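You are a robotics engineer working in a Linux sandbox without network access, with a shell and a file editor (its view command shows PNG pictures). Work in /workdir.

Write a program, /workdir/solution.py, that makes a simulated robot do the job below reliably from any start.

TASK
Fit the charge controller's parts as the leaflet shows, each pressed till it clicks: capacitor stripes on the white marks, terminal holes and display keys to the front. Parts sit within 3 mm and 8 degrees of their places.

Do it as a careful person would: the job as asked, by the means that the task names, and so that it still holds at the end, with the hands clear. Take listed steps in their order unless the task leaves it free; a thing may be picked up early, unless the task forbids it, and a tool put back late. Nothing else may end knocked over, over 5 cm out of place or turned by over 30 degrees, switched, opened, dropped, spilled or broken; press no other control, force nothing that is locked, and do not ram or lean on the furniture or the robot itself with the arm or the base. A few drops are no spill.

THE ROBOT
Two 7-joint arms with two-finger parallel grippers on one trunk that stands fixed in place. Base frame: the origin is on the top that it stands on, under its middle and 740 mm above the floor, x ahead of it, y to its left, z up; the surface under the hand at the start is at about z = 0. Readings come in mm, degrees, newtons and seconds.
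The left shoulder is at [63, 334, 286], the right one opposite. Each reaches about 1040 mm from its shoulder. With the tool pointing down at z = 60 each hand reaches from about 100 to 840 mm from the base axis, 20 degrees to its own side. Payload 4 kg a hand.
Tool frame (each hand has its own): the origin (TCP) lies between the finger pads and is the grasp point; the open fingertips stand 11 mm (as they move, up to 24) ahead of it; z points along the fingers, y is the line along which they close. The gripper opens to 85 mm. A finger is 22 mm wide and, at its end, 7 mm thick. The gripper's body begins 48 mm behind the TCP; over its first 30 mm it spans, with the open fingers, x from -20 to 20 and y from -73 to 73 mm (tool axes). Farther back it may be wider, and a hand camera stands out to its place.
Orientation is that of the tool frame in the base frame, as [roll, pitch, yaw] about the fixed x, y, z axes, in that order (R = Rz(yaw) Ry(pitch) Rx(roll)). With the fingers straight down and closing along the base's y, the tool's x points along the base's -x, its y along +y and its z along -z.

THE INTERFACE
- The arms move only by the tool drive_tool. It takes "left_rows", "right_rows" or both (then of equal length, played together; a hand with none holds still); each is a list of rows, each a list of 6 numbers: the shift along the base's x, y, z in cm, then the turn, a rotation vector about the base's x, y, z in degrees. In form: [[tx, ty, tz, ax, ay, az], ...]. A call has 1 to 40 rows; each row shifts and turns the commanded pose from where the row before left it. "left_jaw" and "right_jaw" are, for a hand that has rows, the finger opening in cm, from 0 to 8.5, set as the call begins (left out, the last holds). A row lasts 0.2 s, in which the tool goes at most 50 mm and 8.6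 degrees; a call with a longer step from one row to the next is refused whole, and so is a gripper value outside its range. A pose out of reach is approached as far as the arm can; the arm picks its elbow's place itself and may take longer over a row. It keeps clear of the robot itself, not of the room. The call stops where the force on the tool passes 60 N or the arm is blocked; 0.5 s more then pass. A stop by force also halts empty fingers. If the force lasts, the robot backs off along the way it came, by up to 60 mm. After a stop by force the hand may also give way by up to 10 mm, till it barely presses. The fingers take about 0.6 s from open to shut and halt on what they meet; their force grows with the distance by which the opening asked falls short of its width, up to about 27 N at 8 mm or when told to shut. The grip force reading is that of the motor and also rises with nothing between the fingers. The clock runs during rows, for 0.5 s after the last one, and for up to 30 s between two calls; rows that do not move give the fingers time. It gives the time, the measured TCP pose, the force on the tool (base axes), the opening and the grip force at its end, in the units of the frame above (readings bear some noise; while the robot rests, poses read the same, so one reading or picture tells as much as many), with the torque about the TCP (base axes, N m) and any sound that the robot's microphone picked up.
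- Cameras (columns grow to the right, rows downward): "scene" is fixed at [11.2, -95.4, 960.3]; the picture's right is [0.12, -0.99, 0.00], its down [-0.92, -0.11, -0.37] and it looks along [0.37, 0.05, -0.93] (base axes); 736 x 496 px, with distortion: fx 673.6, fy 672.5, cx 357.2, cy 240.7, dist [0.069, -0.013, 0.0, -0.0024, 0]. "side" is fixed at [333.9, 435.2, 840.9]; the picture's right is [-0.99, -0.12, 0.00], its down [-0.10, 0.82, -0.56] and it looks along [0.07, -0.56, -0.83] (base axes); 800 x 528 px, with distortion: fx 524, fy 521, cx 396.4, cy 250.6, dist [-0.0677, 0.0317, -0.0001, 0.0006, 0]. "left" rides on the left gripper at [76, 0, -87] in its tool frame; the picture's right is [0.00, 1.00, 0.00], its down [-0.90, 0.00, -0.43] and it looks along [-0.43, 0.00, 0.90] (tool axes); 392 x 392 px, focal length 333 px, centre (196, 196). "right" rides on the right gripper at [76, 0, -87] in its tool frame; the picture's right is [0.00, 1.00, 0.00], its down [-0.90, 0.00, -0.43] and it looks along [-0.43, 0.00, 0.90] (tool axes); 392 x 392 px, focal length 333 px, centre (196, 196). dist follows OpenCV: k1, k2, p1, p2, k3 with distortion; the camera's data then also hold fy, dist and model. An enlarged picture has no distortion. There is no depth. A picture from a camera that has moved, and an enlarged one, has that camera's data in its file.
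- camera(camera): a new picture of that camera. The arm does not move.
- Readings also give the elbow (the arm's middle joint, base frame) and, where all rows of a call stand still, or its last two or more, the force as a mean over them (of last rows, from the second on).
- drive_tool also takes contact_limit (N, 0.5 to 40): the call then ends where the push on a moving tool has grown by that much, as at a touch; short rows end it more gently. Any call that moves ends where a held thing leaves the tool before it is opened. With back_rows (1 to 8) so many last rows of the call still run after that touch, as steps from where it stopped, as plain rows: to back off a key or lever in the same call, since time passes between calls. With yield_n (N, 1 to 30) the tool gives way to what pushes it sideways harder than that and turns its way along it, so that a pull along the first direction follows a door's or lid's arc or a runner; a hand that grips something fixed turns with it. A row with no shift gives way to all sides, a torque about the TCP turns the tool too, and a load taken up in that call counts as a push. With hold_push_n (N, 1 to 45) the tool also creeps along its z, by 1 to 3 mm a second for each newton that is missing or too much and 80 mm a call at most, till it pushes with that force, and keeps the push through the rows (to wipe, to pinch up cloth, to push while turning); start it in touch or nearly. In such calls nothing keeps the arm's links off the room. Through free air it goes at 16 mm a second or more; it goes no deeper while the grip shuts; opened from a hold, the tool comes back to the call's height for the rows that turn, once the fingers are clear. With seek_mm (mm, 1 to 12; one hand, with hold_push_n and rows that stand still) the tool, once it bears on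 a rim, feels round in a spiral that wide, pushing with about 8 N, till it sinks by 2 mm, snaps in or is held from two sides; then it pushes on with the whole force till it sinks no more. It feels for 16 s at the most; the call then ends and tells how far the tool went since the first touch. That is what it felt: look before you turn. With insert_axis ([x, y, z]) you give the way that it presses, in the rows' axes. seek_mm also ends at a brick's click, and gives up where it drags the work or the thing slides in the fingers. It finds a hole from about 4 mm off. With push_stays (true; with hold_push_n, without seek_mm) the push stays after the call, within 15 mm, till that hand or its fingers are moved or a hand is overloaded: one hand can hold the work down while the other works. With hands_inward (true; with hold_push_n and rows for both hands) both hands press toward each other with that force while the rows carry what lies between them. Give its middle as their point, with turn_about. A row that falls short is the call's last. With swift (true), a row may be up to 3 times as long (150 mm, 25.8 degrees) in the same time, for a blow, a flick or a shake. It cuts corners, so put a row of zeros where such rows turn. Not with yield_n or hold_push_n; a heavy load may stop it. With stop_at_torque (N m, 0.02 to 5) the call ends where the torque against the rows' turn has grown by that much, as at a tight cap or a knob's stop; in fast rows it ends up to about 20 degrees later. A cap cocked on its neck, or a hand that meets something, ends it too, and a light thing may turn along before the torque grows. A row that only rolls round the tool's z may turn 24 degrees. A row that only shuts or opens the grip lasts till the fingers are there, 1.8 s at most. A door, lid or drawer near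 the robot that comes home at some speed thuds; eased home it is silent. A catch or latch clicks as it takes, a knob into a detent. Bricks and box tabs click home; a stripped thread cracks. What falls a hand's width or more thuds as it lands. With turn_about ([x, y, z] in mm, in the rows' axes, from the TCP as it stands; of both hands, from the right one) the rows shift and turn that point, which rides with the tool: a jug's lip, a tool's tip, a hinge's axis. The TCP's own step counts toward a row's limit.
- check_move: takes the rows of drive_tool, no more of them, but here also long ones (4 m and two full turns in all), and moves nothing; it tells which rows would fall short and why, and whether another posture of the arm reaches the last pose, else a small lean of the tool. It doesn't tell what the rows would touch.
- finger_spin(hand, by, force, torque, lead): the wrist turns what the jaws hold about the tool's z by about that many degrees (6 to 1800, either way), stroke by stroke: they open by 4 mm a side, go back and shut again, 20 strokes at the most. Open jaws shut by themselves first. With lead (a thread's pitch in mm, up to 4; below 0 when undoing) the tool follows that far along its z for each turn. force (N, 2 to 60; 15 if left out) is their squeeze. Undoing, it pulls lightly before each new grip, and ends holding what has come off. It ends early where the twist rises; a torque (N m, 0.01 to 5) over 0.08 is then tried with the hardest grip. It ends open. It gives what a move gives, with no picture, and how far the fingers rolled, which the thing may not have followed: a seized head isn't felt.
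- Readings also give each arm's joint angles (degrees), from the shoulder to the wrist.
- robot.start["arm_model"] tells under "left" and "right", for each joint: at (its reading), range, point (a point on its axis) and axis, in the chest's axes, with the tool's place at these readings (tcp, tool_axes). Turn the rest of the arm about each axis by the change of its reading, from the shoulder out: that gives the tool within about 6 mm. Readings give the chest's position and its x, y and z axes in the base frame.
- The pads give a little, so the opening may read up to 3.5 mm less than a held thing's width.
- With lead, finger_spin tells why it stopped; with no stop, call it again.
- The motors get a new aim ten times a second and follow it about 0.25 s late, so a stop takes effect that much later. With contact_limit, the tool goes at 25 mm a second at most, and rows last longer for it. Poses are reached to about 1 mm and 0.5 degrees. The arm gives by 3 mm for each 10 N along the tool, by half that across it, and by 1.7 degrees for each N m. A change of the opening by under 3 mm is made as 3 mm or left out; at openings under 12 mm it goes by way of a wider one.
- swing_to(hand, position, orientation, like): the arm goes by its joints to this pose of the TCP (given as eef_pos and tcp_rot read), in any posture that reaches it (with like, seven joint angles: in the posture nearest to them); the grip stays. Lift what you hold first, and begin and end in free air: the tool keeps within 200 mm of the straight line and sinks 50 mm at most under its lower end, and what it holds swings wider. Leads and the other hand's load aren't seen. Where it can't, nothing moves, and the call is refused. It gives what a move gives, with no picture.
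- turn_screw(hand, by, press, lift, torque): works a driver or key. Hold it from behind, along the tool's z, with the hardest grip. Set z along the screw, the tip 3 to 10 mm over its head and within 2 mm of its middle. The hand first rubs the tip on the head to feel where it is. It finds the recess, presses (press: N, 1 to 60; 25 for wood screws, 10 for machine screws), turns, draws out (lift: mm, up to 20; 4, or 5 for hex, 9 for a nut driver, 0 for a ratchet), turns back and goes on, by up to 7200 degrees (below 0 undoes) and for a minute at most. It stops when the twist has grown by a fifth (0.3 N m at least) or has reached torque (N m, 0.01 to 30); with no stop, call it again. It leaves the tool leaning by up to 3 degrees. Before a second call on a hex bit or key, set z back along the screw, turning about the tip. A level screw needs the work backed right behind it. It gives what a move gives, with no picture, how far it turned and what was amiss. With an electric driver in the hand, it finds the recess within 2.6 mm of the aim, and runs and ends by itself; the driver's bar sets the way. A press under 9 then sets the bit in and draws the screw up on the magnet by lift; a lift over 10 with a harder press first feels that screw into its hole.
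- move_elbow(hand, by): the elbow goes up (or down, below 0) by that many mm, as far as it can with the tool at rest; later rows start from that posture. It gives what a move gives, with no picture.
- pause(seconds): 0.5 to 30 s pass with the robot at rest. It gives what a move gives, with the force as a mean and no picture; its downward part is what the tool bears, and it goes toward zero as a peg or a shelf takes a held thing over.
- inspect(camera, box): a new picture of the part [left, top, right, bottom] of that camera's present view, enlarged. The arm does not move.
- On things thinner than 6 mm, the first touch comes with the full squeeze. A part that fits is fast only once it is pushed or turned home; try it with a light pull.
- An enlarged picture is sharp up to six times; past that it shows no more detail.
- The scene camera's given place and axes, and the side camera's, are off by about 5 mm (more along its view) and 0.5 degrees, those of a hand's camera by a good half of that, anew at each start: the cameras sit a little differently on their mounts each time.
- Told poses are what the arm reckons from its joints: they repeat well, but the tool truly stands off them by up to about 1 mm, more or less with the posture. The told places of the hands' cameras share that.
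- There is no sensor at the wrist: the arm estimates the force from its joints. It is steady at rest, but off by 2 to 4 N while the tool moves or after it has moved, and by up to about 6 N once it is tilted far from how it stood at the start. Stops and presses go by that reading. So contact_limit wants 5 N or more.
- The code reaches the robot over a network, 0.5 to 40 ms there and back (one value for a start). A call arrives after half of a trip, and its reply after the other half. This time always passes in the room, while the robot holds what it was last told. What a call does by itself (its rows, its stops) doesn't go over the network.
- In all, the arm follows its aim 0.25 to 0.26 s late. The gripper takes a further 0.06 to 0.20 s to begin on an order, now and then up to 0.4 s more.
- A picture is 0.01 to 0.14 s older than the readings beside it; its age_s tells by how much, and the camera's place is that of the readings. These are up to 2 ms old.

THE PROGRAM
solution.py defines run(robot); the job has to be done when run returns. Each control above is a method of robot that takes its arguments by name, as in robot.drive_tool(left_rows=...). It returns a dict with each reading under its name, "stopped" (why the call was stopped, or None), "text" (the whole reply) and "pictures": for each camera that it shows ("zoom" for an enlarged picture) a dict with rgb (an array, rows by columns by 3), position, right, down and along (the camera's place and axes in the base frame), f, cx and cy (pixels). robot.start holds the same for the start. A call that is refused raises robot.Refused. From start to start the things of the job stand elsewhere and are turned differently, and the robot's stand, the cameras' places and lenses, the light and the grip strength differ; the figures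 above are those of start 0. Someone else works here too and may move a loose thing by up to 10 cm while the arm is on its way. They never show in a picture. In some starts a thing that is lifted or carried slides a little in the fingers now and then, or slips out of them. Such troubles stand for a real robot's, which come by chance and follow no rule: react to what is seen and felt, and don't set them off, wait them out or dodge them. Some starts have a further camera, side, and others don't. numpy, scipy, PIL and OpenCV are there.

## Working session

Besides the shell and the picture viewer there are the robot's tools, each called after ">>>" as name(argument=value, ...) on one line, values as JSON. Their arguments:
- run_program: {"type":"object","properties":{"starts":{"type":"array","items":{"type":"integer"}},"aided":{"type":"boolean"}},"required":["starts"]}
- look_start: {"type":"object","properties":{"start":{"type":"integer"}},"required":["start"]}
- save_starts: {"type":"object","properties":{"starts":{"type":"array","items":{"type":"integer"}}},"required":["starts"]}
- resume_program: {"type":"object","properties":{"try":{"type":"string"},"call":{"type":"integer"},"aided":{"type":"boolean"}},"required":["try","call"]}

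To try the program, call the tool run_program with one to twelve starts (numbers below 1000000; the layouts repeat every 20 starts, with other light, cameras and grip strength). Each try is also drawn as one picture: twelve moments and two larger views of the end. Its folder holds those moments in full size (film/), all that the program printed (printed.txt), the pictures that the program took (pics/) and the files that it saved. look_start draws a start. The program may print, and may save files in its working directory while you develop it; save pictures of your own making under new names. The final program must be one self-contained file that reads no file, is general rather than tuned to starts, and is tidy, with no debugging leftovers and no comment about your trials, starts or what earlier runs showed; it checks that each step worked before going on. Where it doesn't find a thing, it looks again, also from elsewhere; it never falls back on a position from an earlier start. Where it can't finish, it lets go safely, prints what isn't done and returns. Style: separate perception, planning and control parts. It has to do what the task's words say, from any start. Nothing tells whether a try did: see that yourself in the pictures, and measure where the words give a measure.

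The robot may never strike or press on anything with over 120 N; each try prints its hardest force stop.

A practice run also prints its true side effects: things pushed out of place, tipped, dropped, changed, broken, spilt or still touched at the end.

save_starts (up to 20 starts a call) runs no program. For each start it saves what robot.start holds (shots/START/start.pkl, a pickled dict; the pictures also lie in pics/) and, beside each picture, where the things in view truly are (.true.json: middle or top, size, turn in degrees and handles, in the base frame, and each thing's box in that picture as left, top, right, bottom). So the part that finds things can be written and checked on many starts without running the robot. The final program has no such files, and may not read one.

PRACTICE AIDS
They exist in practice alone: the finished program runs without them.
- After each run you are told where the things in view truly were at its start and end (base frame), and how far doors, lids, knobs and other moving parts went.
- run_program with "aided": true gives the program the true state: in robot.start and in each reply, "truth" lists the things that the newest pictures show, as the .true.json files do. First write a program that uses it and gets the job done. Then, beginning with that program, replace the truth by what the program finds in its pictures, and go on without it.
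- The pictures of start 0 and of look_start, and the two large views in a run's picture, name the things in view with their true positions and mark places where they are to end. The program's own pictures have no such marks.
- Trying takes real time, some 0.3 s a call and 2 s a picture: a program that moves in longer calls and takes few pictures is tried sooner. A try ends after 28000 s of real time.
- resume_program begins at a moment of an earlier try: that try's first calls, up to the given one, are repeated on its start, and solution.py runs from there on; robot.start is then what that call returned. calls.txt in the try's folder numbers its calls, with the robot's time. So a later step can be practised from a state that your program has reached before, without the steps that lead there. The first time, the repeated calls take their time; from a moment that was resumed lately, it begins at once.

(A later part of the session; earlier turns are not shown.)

View /workdir/pics/a.png

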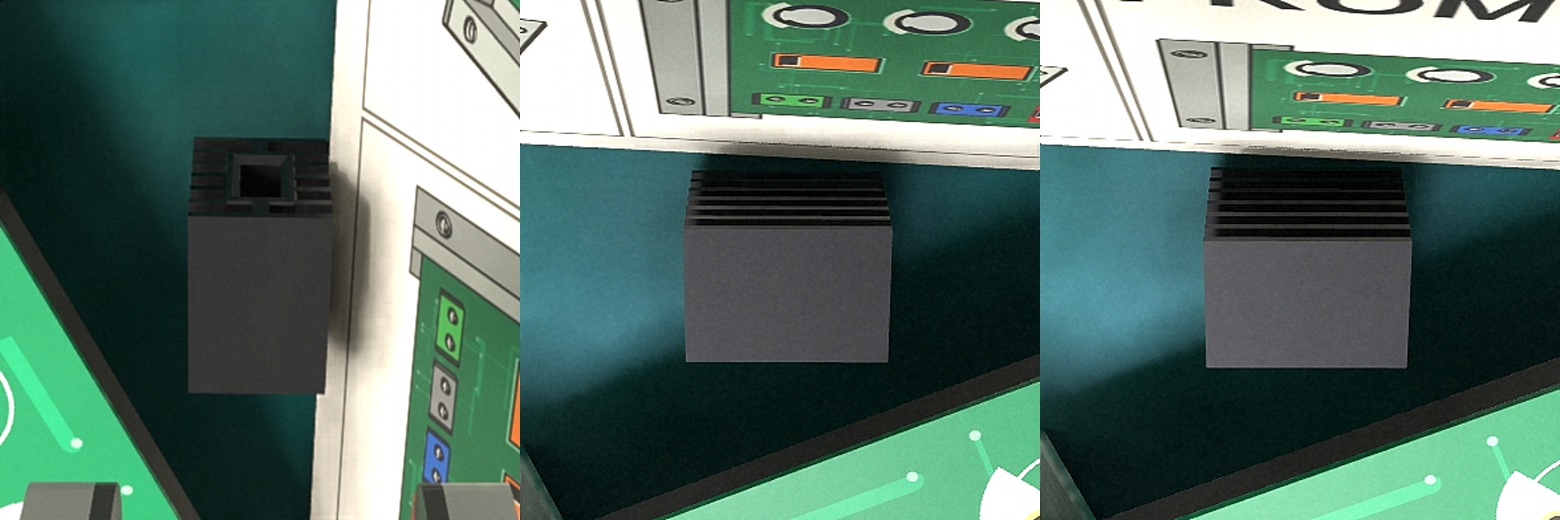

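```bash
cd /workdir; ls; wc -l src/*.py; cat src/00_head.py src/10_geometry.py src/20_models.py
```

```text
V.pkl
an1.py
ba.py
ba2.py
cals.pkl
dbg.py
dev.py
ds.py
e1.py
e2.py
e3.py
ed.py
exlib.py
exp1.py
exp2.py
exp3.py
exp4.py
exp5.py
inj.py
k1.py
k2.py
keep_013.py
mock.py
pics
pose_020_start69.pkl
pose_020_start73.pkl
poses016.pkl
refrows.pkl
runs
shots
sm.py
solution.py
src
src_017
src_019
src_020
start0
t1.py
t10.py
t11.py
t12.py
t13.py
t14.py
t15.py
t16.py
t17.py
t18.py
t19.py
t2.py
t20.py
t21.py
t22.py
t23.py
t3.py
t4.py
t5.py
t6.py
t7.py
t8.py
t9.py
t_ref.py
tr.py
tr2.py
u1.py
u10.py
u11.py
u2.py
u3.py
u4.py
u5.py
u6.py
u7.py
u8.py
u9.py
w1.py
w2.py
w3.py
w4.py
w5.py
w6.py
w7.py
w8.py
x1.py
x2.py
x3.py
x4.py
x5.py
x6.py
x7.py
x8.py
x9.py
y1.py
y10.py
y11.py
y12.py
y13.py
y14.py
y2.py
y3.py
y4.py
y5.py
y6.py
y7.py
y8.py
y9.sh
z1.py
z10.py
z11.py
z12.py
z2.py
z3.py
z4.py
z5.py
z6.py
z7.py
z8.py
z9.py
    17 src/00_head.py
   264 src/10_geometry.py
   202 src/20_models.py
    58 src/30_perception.py
   140 src/31_edges.py
    64 src/32_search.py
    23 src/33_calib.py
    45 src/33_ground.py
   174 src/33_loose.py
   176 src/34_bench.py
    78 src/40_plan.py
   105 src/41_kin.py
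   364 src/42_grasp.py
   159 src/50_arm.py
   307 src/60_job.py
  2176 total
"""Fits the parts of a charge controller onto its board, in the leaflet's order.

The file has five parts: geometry, the models of the things, perception,
planning and control. Lengths are in mm, angles in degrees, forces in N.
A pose is a 4 x 4 matrix that maps a thing's own frame into the base frame.
"""
from contextlib import suppress
from dataclasses import dataclass, replace
from functools import cached_property, lru_cache
from itertools import chain, product

import cv2
import numpy as np
from scipy.ndimage import gaussian_filter1d, uniform_filter1d
from scipy.optimize import least_squares
from scipy.spatial.transform import Rotation


# ==========================================================================
# Geometry
# ==========================================================================

UP = np.array([0.0, 0.0, 1.0])


def shift(x=0.0, y=0.0, z=0.0):
    pose = np.eye(4)
    pose[:3, 3] = x, y, z
    return pose


def turn(x=0.0, y=0.0, z=0.0):
    """The pose that turns by the rotation vector (x, y, z)."""
    pose = np.eye(4)
    pose[:3, :3] = cv2.Rodrigues(np.radians([x, y, z], dtype=float))[0]
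    return pose


def nudge(step):
    """The pose for six numbers: a shift and a rotation vector."""
    return shift(*step[:3]) @ turn(*step[3:])


def inverse(pose):
    back = np.eye(4)
    back[:3, :3] = pose[:3, :3].T
    back[:3, 3] = -pose[:3, :3].T @ pose[:3, 3]
    return back


def carry(pose, points):
    return np.asarray(points, float) @ pose[:3, :3].T + pose[:3, 3]


def rotation_vector(matrix):
    return Rotation.from_matrix(matrix[:3, :3]).as_rotvec(degrees=True)


def offset(start, end):
    """The six numbers that nudge `start` into `end`, in the axes of `start`."""
    between = inverse(start) @ end
    return np.r_[between[:3, 3], rotation_vector(between)]


def dot(a, b):
    return np.einsum("...i,...i->...", a, b)


def length(vectors):
    return np.sqrt(dot(vectors, vectors))


def unit(vectors):
    return vectors / np.maximum(length(vectors), 1e-9)[..., None]


def heading(pose):
    """The direction of the pose's x axis, seen from above."""
    return float(np.degrees(np.arctan2(pose[1, 0], pose[0, 0])))


def lean(pose):
    """The angle between the pose's z axis and the vertical."""
    return float(np.degrees(np.arccos(np.clip(pose[2, 2], -1, 1))))


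def wrapped(angle, period=360.0):
    return (angle + period / 2) % period - period / 2


def lattice(xs, ys, zs, spacing):
    axes = [np.linspace(low, high, int((high - low) / spacing) + 2) for low, high in (xs, ys, zs)]
    return np.array(np.meshgrid(*axes)).reshape(3, -1).T


@dataclass
class Solid:
    """A box, or a cylinder round its z axis. A very thin one is a print; a stroke is a print's outline alone."""
    pose: np.ndarray
    half: np.ndarray
    colour: tuple
    round: bool = False
    bevel: float = 0.0
    weight: float = 1.0
    stroke: bool = False

    def corners(self):
        """Points whose hull is the solid."""
        angles = np.radians(np.arange(0, 360, 22.5) if self.round else (45, 135, 225, 315))
        rim = np.c_[np.cos(angles), np.sin(angles)] * (1.0 if self.round else 2 ** 0.5)
        return carry(self.pose, [self.half * (x, y, z) for x, y in rim for z in (-1, 1)])


PRINT = 0.02


def box(middle, size, colour, bevel=0.0, weight=1.0, turned=(0, 0, 0)):
    return Solid(shift(*middle) @ turn(*turned), np.array(size) / 2, colour, False, bevel, weight)


def block(x, y, bottom, top, width, depth, colour, bevel=0.0, weight=1.0):
    return box((x, y, (bottom + top) / 2), (width, depth, top - bottom), colour, bevel, weight)


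def post(x, y, bottom, top, diameter, colour, bevel=0.0, weight=1.0):
    half = np.array([diameter, diameter, top - bottom]) / 2
    return Solid(shift(x, y, (bottom + top) / 2), half, colour, True, bevel, weight)


def patch(x, y, z, width, depth, colour, weight=1.0):
    return block(x, y, z, z + PRINT, width, depth, colour, 0.0, weight)


def spot(x, y, z, diameter, colour, weight=1.0):
    return post(x, y, z, z + PRINT, diameter, colour, 0.0, weight)


def stroke(solid):
    solid.stroke = True
    return solid


def beneath(solid):
    return replace(solid, pose=turn(x=180) @ solid.pose)


def edge_samples(solid, spacing):
    """Points on a solid's edges: rows of point, tangent and the two faces' normals."""
    core = np.maximum(solid.half - solid.bevel, 0.0)
    flat = solid.half[2] < PRINT
    ends = (1,) if flat else (1, -1)
    axes, rows = np.eye(3), []

    def along(half):
        count = max(int(round(2 * half / spacing)), 1)
        return ((np.arange(count) + 0.5) / count * 2 - 1)[:, None] * max(half - 0.3, 0.0)

    if solid.round:
        count = int(max(2 * np.pi * solid.half[0] / spacing, min(6 * solid.half[0], 12)))
        angle = (np.arange(count) + 0.5) * 2 * np.pi / count
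        radial = np.c_[np.cos(angle), np.sin(angle), np.zeros(count)]
        for end in ends:
            rows.append((radial * core[0] + end * core[2] * UP, np.cross(UP, radial), end * UP, radial))
        if solid.half[2] > 1:
            for sense in (1, -1):
                rows.append((along(core[2]) * UP, sense * UP, np.zeros(3), np.zeros(3)))
    else:
        for run, first, second in ((0, 2, 1), (1, 2, 0), (2, 0, 1)):
            if run == 2 and solid.half[2] < 1:
                continue
            for one in (ends if first == 2 else (1, -1)):
                for other in (1, -1):
                    corner = one * core[first] * axes[first] + other * core[second] * axes[second]
                    rows.append((corner + along(core[run]) * axes[run], axes[run],
                                 one * axes[first], other * axes[second]))
    samples = np.concatenate([np.stack(np.broadcast_arrays(*row), axis=1) for row in rows])
    samples = samples @ solid.pose[:3, :3].T
    samples[:, 0] += solid.pose[:3, 3]
    return samples


class Shape:
    """A rigid thing made of solids."""

    def __init__(self, solids, spacing=1.0):
        self.solids = solids
        self.poses = np.array([s.pose for s in solids])
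        self.halves = np.array([s.half for s in solids])
        self.rounds = np.array([s.round for s in solids])
        self.bevels = np.array([s.bevel for s in solids])
        self.strokes = np.array([s.stroke for s in solids])
        self.colours = np.array([s.colour for s in solids], float)
        self.hulls = [s.corners() for s in solids if s.half[2] > PRINT]
        self.corners = np.concatenate(self.hulls)
        self.centre = np.average(self.poses[:, :3, 3], axis=0, weights=self.halves.prod(axis=1))
        edged = [i for i, s in enumerate(solids) if s.weight > 0]
        samples = [edge_samples(solids[i], spacing) for i in edged]
        self.edges = np.concatenate(samples + [np.zeros((0, 4, 3))])
        self.owners = np.repeat(edged, [len(s) for s in samples]).astype(int)
        self.weights = np.array([s.weight for s in solids])[self.owners]

    def outline(self, eye):
        """The edges that face an eye, all in the shape's frame.

        Gives points, tangents, the samples' numbers, and which of them lie
        between two faces in view.
        """
        point, tangent, first, second = np.moveaxis(self.edges, 1, 0)
        sight = unit(eye - point)
        across = unit(np.cross(tangent, sight))
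        flank = ~first.any(axis=1)
        faces = (dot(first, sight) > 0.02).astype(int) + (dot(second, sight) > 0.02)
        flat = self.halves[self.owners, 2] < PRINT
        bevel = self.bevels[self.owners]
        outward = np.where(flat[:, None], second, first + second)
        away = across * np.where(flank | (dot(across, outward) > 0), 1, -1)[:, None]
        reach = np.where(flank, self.halves[self.owners, 0], bevel)
        bulge = np.where((faces == 2)[:, None], unit(first + second), away)
        seen = np.where(flat, dot(first, sight) > 0.15, flank | (faces > 0))
        index = np.flatnonzero(seen)
        crease = (faces == 2) & ~flat
        return (point + bulge * reach[:, None])[index], tangent[index], index, crease[index]


class Scene:
    """Shapes at their poses, to cast rays at."""

    def __init__(self, placed):
        filled = ~np.concatenate([shape.strokes for shape, _ in placed])
        self.poses = np.concatenate([pose @ shape.poses for shape, pose in placed])[filled]
        self.halves, self.rounds, self.bevels, self.colours = (
            np.concatenate([getattr(shape, name) for shape, _ in placed])[filled]
            for name in ("halves", "rounds", "bevels", "colours"))
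        self.things = np.repeat(np.arange(len(placed)), [len(shape.solids) for shape, _ in placed])[filled]

    def cast(self, eyes, rays, shrink=0.0):
        """For each ray: the distance to the first hit, the solid's number (or -1), the normal."""
        eyes = np.broadcast_to(eyes, rays.shape)
        middles = self.poses[:, :3, 3]
        ahead = rays @ middles.T - dot(eyes, rays)[:, None]
        apart = dot(middles, middles) - 2 * eyes @ middles.T + dot(eyes, eyes)[:, None]
        ray, solid = np.nonzero(apart - ahead ** 2 < dot(self.halves, self.halves) + 0.01)
        axes = self.poses[solid, :3, :3]
        origin = np.einsum("nij,ni->nj", axes, eyes[ray] - middles[solid])
        way = np.einsum("nij,ni->nj", axes, rays[ray])
        way[np.abs(way) < 1e-9] = 1e-9
        half = np.maximum(self.halves[solid] - shrink * self.bevels[solid, None], PRINT / 2)
        slack = half / np.abs(way)
        enter, leave = -origin / way - slack, -origin / way + slack
        curved = self.rounds[solid]
        a, b = dot(way[curved, :2], way[curved, :2]), dot(origin[curved, :2], way[curved, :2])
        room = b ** 2 - a * (dot(origin[curved, :2], origin[curved, :2]) - half[curved, 0] ** 2)
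        width = np.where(room > 0, np.sqrt(np.abs(room)), -1.0) / a
        enter[curved, :2], leave[curved, :2] = (-b / a - width)[:, None], (-b / a + width)[:, None]
        depth = enter.max(axis=1)
        hits = np.flatnonzero((depth < leave.min(axis=1)) & (depth > 0))
        hits = hits[np.argsort(-depth[hits])]
        face = enter[hits].argmax(axis=1)
        normal = -np.sign(way[hits]) * np.eye(3)[face]
        side = curved[hits] & (face < 2)
        normal[side] = unit((origin[hits] + depth[hits, None] * way[hits])[side] * (1, 1, 0))
        distance, number, normals = np.full(len(rays), np.inf), np.full(len(rays), -1), np.zeros(rays.shape)
        distance[ray[hits]], number[ray[hits]] = depth[hits], solid[hits]
        normals[ray[hits]] = np.einsum("nij,nj->ni", axes[hits], normal)
        return distance, number, normals

    def buries(self, shape, pose):
        """Whether the body of a shape at that pose would lie largely within these, or under the table."""
        body = shape.corners[shape.corners[:, 2] > -0.1]
        points = carry(pose, lattice(*zip(*(0.6 * end + 0.4 * shape.centre for end in (body.min(0), body.max(0)))), 4))
        local = np.einsum("sij,psi->psj", self.poses[:, :3, :3], points[:, None] - self.poses[:, :3, 3])
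        inside = (np.abs(local) < self.halves).all(axis=2) & ~(self.rounds & (length(local[..., :2]) > self.halves[:, 0]))
        return (inside.any(axis=1) | (points[:, 2] < -2)).mean() > 0.3

    def paint(self, eyes, rays):
        """The colour that each ray meets, roughly shaded, and the shape's number (or -1)."""
        _, number, normal = self.cast(eyes, rays, shrink=0.25)
        colour = self.colours[number] * (0.62 + 0.38 * normal[:, 2:])
        colour[number < 0] = TABLE
        return colour, np.where(number < 0, -1, self.things[number])


# ==========================================================================
# Models. The board's and the trays' frames have x to the right, y to the
# back and z up, with the origin in the top face. A part's frame has the same
# axes when it is fitted, with the origin under the middle of its body.
# ==========================================================================

TABLE, FOAM, STEEL = (32, 78, 75), (160, 160, 157), (150, 155, 150)
LACQUER, WHITE, GOLD, BLACK = (48, 120, 80), (200, 202, 198), (175, 155, 80), (38, 38, 37)
RED, YELLOW, ORANGE = (180, 48, 42), (198, 166, 30), (202, 112, 42)
GREEN, GREY, BLUE, NAVY = (76, 152, 76), (124, 129, 129), (54, 92, 155), (45, 54, 98)
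COPPER, SCREEN, SHADE = (170, 116, 42), (142, 161, 106), (85, 88, 88)

BOARD_HEIGHT = 30.0
TRAY_HEIGHT = 12.0


def board_solids():
    solids = [block(-1, 0, -4, -PRINT, 196, 120, LACQUER, weight=0.3)]
    for side in (1, -1):
        solids += [block(-1 + side * 97.5, 0, -30, 11, 7, 127, STEEL, 0.5, 0.0),
                   block(-1 + side * 107, 0, -30, -27, 40, 127, STEEL, 0.5, 0.0)]
    for x, y, width, depth in ((27, 40, 25.8, 19.8), (69, 40, 25.8, 19.8), (-71, 0, 30.7, 14.7),
                               (-29, 0, 30.7, 14.7), (13, 0, 27.7, 15.8), (65, 0, 45.7, 29.8)):
        solids.append(stroke(patch(x, y, 0, width, depth, WHITE)))
    solids.append(stroke(spot(60, -42, 0, 15.9, WHITE)))
    for x in (-77, -46, -15):
        solids.append(stroke(spot(x, 40, 0, 19.5, WHITE)))
        for angle in range(-45, 46, 15):
            middle = carry(shift(x, 40, 0.06) @ turn(z=angle), (-7.3, 0, 0))
            solids.append(box(middle, (10.6, 3.6, PRINT), WHITE, weight=0.0, turned=(0, 0, angle)))
    holes = [(x + d, 40) for x in (-77, -46, -15) for d in (-5, 5)]
    holes += [(x + d, 0) for x in (-71, -29) for d in (-11, 5, 11)]
    holes += [(5, 0), (21, 0), (56.2, -42), (63.8, -42)]
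    for x, y in holes:
        solids += [stroke(spot(x, y, 0.09, 4.25, GOLD)), spot(x, y, 0.09, 5.2, GOLD, 0.0), spot(x, y, 0.12, 3.15, BLACK, 0.0)]
    for x, colour in ((-79, GREEN), (-52, GREY), (-25, BLUE)):
        solids += [block(x, -42, 0, 10, 23, 13, colour, 0.5, 0.3),
                   patch(x, -42, 10, 17.2, 6.8, tuple(0.45 * np.array(colour)), 0.0)]
    for x, colour in ((7, RED), (35, YELLOW)):
        solids += [patch(x, -42, 0, 25.8, 20, colour), block(x, -42, 0, 10, 23, 9, BLACK, 0.5, 0.3)]
    solids.append(block(65, 0, 0, 8, 24, 5.8, BLACK, 0.4, 0.3))
    solids += [post(65 + x, y, 0, 8, 4, WHITE, 0.0, 0.3) for x in (-18, 18) for y in (-10.5, 10.5)]
    solids += [block(84, -42, 0, 7, 12, 12, STEEL, 0.3, 0.3), post(84, -42, 7, 19.5, 6, STEEL, 0.7, 0.0)]
    for x in (27, 69):
        solids += [block(x, 40, 0, 10, 10, 4.5, BLACK, 0.3, 0.3), block(x, 40, 10, 16, 10, 2.5, STEEL, 0.5, 0.0)]
    return solids


def pins(places, length=4.0):
    return [post(x, 0, -length, 0, 1.8, STEEL, 0.4, 0.8) for x in places]


def fuse_solids(colour):
    blades = [block(x, 0, -6, 0, 5, 1.2, STEEL, 0.3, 0.3) for x in (-4.6, 4.6)]
    return [block(0, 0, 0, 13, 19, 5, colour, 0.5), patch(0, 0, 13, 6, 3.5, tuple(0.6 * np.array(colour)), 0.0)] + blades


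def terminal_solids(colour):
    solids = [block(0, 0, 0, 13.6, 20, 13, colour, 0.6), block(0, 0, -7, 0, 16.6, 6.2, colour, 0.5, 0.3)]
    for x in (-5, 5):
        solids += [post(x, 1.2, 13.6, 14.0, 4.8, STEEL, 0.0, 0.3),
                   box((x, -6.5, 6), (6, 6, PRINT), BLACK, turned=(90, 0, 0))]
    return solids


def relay_solids():
    return [block(0, 0, 0, 22, 29, 12.7, ORANGE, 0.6), patch(-10.5, 0, 22, 5, 9, BLACK)] + pins((-11, 5, 11))


def capacitor_solids():
    solids = [post(0, 0, 0, 30, 18, NAVY, 1.0), spot(0, 0, 30, 13.8, WHITE)]
    for angle in (-24, 0, 24):
        middle = carry(turn(z=angle), (-7.75, 0, 15.1))
        solids.append(box(middle, (2.6, 3.7, 29.9), WHITE, 0.2, 1.0, (0, 0, angle)))
    return solids + pins((-5, 5))


def buzzer_solids():
    return [post(0, 0, 0, 10, 14, BLACK, 0.5), spot(0, 0, 10, 3, GOLD, 2.0)] + pins((-3.8, 3.8))


def knob_solids():
    return [post(0, 0, 0, 14.6, 16.6, STEEL, 0.8, 0.3), spot(0, 0, 15, 14.8, STEEL), beneath(spot(0, 0, 0, 7.5, SHADE))]


def heat_sink_solids():
    fins = [block(3.8 * i, 0, 0, 26, 1.3, 18, BLACK) for i in range(-3, 4)]
    return fins + [block(0, 0, 0, 26, 16, 9, BLACK), block(0, 0, 0, 26, 23, 2, BLACK), beneath(patch(0, 0, 0, 10.8, 5.3, (2, 2, 2)))]


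def choke_solids():
    solids = [block(0, 0, 0, 3, 26, 14, BLACK, 0.4)]
    for angle in range(0, 360, 20):
        ring = shift(z=16) @ turn(y=angle) @ shift(x=8.7)
        solids.append(Solid(ring, np.array([4.4, 4.4, 2.3]), COPPER, True, 0.0, 0.15))
    return solids + pins((-8, 8))


def display_solids():
    solids = [block(0, 0, 0, 1.6, 44, 28, BLUE), block(0, 3.5, 1.6, 9, 40, 19, BLACK, 0.4),
              patch(0, 3.5, 9, 36.4, 15.4, SCREEN), block(0, 0, -6, 0, 18, 1.5, BLACK, 0.0, 0.0)]
    return solids + [post(x, -10, 1.6, 5.5, 4.5, WHITE) for x in (-12, 0, 12)]


BOARD = Shape(board_solids(), spacing=1.5)


@dataclass(eq=False)
class Kind:
    """A kind of part.

    size: of its body, where fingers can grip it. lead: how far it travels into
    its seat. tips: the fingertips' height over the body's underside when it
    stands. period: the smallest turn after which it fits again. stiff: its seat
    grips it all the way in.
    """
    name: str
    shape: Shape
    size: tuple
    lead: float
    tips: float
    period: float
    stiff: bool = False

    @property
    def round(self):
        return self.shape.solids[0].round

    @property
    def feet(self):
        """The length and the width of what stands out under its body."""
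        corners = self.shape.corners[self.shape.corners[:, 2] < -1]
        return np.ptp(corners[:, :2], axis=0) if len(corners) else np.zeros(2)

    def middle(self, pose):
        return carry(pose, (0, 0, self.size[2] / 2))


RED_FUSE = Kind("red fuse", Shape(fuse_solids(RED), 0.7), (19, 5, 13), 6, 2.5, 180, stiff=True)
YELLOW_FUSE = Kind("yellow fuse", Shape(fuse_solids(YELLOW), 0.7), (19, 5, 13), 6, 2.5, 180, stiff=True)
BUZZER = Kind("buzzer", Shape(buzzer_solids(), 0.7), (14, 14, 10), 4, 2, 180)
DISPLAY = Kind("display module", Shape(display_solids()), (40, 19, 9), 6, 3.5, 360, stiff=True)
GREEN_BLOCK = Kind("green terminal block", Shape(terminal_solids(GREEN)), (20, 13, 14), 7, 3, 360)
GREY_BLOCK = Kind("grey terminal block", Shape(terminal_solids(GREY)), (20, 13, 14), 7, 3, 360)
BLUE_BLOCK = Kind("blue terminal block", Shape(terminal_solids(BLUE)), (20, 13, 14), 7, 3, 360)
KNOB = Kind("menu knob", Shape(knob_solids(), 0.7), (17, 17, 15), 9, 3, 180)
RELAY = Kind("relay", Shape(relay_solids()), (29, 12.7, 22), 4, 5, 360)
CHOKE = Kind("ring choke", Shape(choke_solids()), (26, 9, 29), 4, 6, 180)
HEAT_SINK = Kind("heat sink", Shape(heat_sink_solids(), 1.5), (24, 18, 26), 16, 11, 180)
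CAPACITOR = Kind("capacitor", Shape(capacitor_solids()), (18, 18, 30), 4, 10, 360)

# The leaflet's steps in their order: each part with its seat on the board.
LEAFLET = (
    (RED_FUSE, (6.8, -42, 10)), (YELLOW_FUSE, (35.7, -42, 10)),
    (BUZZER, (60, -42, 0)),
    (DISPLAY, (64.7, 0, 8)),
    (GREEN_BLOCK, (-79, -42, 10)), (GREY_BLOCK, (-52, -42, 10)), (BLUE_BLOCK, (-25, -42, 10)),
    (KNOB, (84, -42, 10.4)),
    (RELAY, (-71, 0, 0)), (RELAY, (-29, 0, 0)),
    (CHOKE, (13, 0, 0)),
    (HEAT_SINK, (27, 40, 0)), (HEAT_SINK, (69, 40, 0)),
    (CAPACITOR, (-77, 40, 0)), (CAPACITOR, (-46, 40, 0)), (CAPACITOR, (-15, 40, 0)),
)

# The kit's two trays: each part with its slot and the way it is packed.
PACKING = (
    ((CAPACITOR, -50, 55, 0), (CAPACITOR, 0, 55, 180),
     (RELAY, -50, 0, 0), (GREY_BLOCK, 0, 0, 0), (RELAY, 50, 0, 180),
     (BLUE_BLOCK, -50, -55, 0), (YELLOW_FUSE, 0, -55, 0), (GREEN_BLOCK, 50, -55, 180)),
    ((CAPACITOR, -50, 55, 0), (HEAT_SINK, 0, 55, 0), (HEAT_SINK, 50, 55, 0),
     (CHOKE, -50, 0, 0), (DISPLAY, 50, 0, 0),
     (BUZZER, -50, -55, 0), (RED_FUSE, 0, -55, 0), (KNOB, 50, -55, 0)),
)


def tray_shape(packing):
    """A foam tray with a slot for each part's pins."""
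    solids = [block(0, 0, -TRAY_HEIGHT, 0, 152, 156, FOAM, 0.3, 0.4)]
    solids += [patch(x, y, 0, *kind.feet * (1, 1.1) + (1.2, 0.6), BLACK) for kind, x, y, _ in packing if kind.feet.any()]
    return Shape(solids, spacing=1.5)


CAMERA_MOUNT = shift(76, 0, -87) @ turn(y=-25.45) @ turn(z=90)


def fingertip(opening):
    """How far the fingertips stand ahead of the TCP."""
    link = 57.15
    return 24.3 - link + np.sqrt(link ** 2 - (opening / 2 - 5.7) ** 2)


def gripper_shape(opening):
    """The fingers in the tool's frame."""
    tip, solids = fingertip(opening), []
    for side in (1, -1):
        solids += [block(0, side * (opening / 2 + 0.6), tip - 37.5, tip - 3, 22, 1.6, BLACK, weight=0.0),
                   block(0, side * (opening / 2 + 4.2), tip - 37.5, tip - 3, 22, 5.6, (100, 102, 102), weight=0.0),
                   block(0, side * (opening / 2 + 10.5), tip - 37.5, tip - 6, 18, 7, BLACK, weight=0.0),
                   block(0, side * (opening / 2 + 21), -70, tip - 34, 39, 39, BLACK, weight=0.0)]
    return Shape(solids)
```

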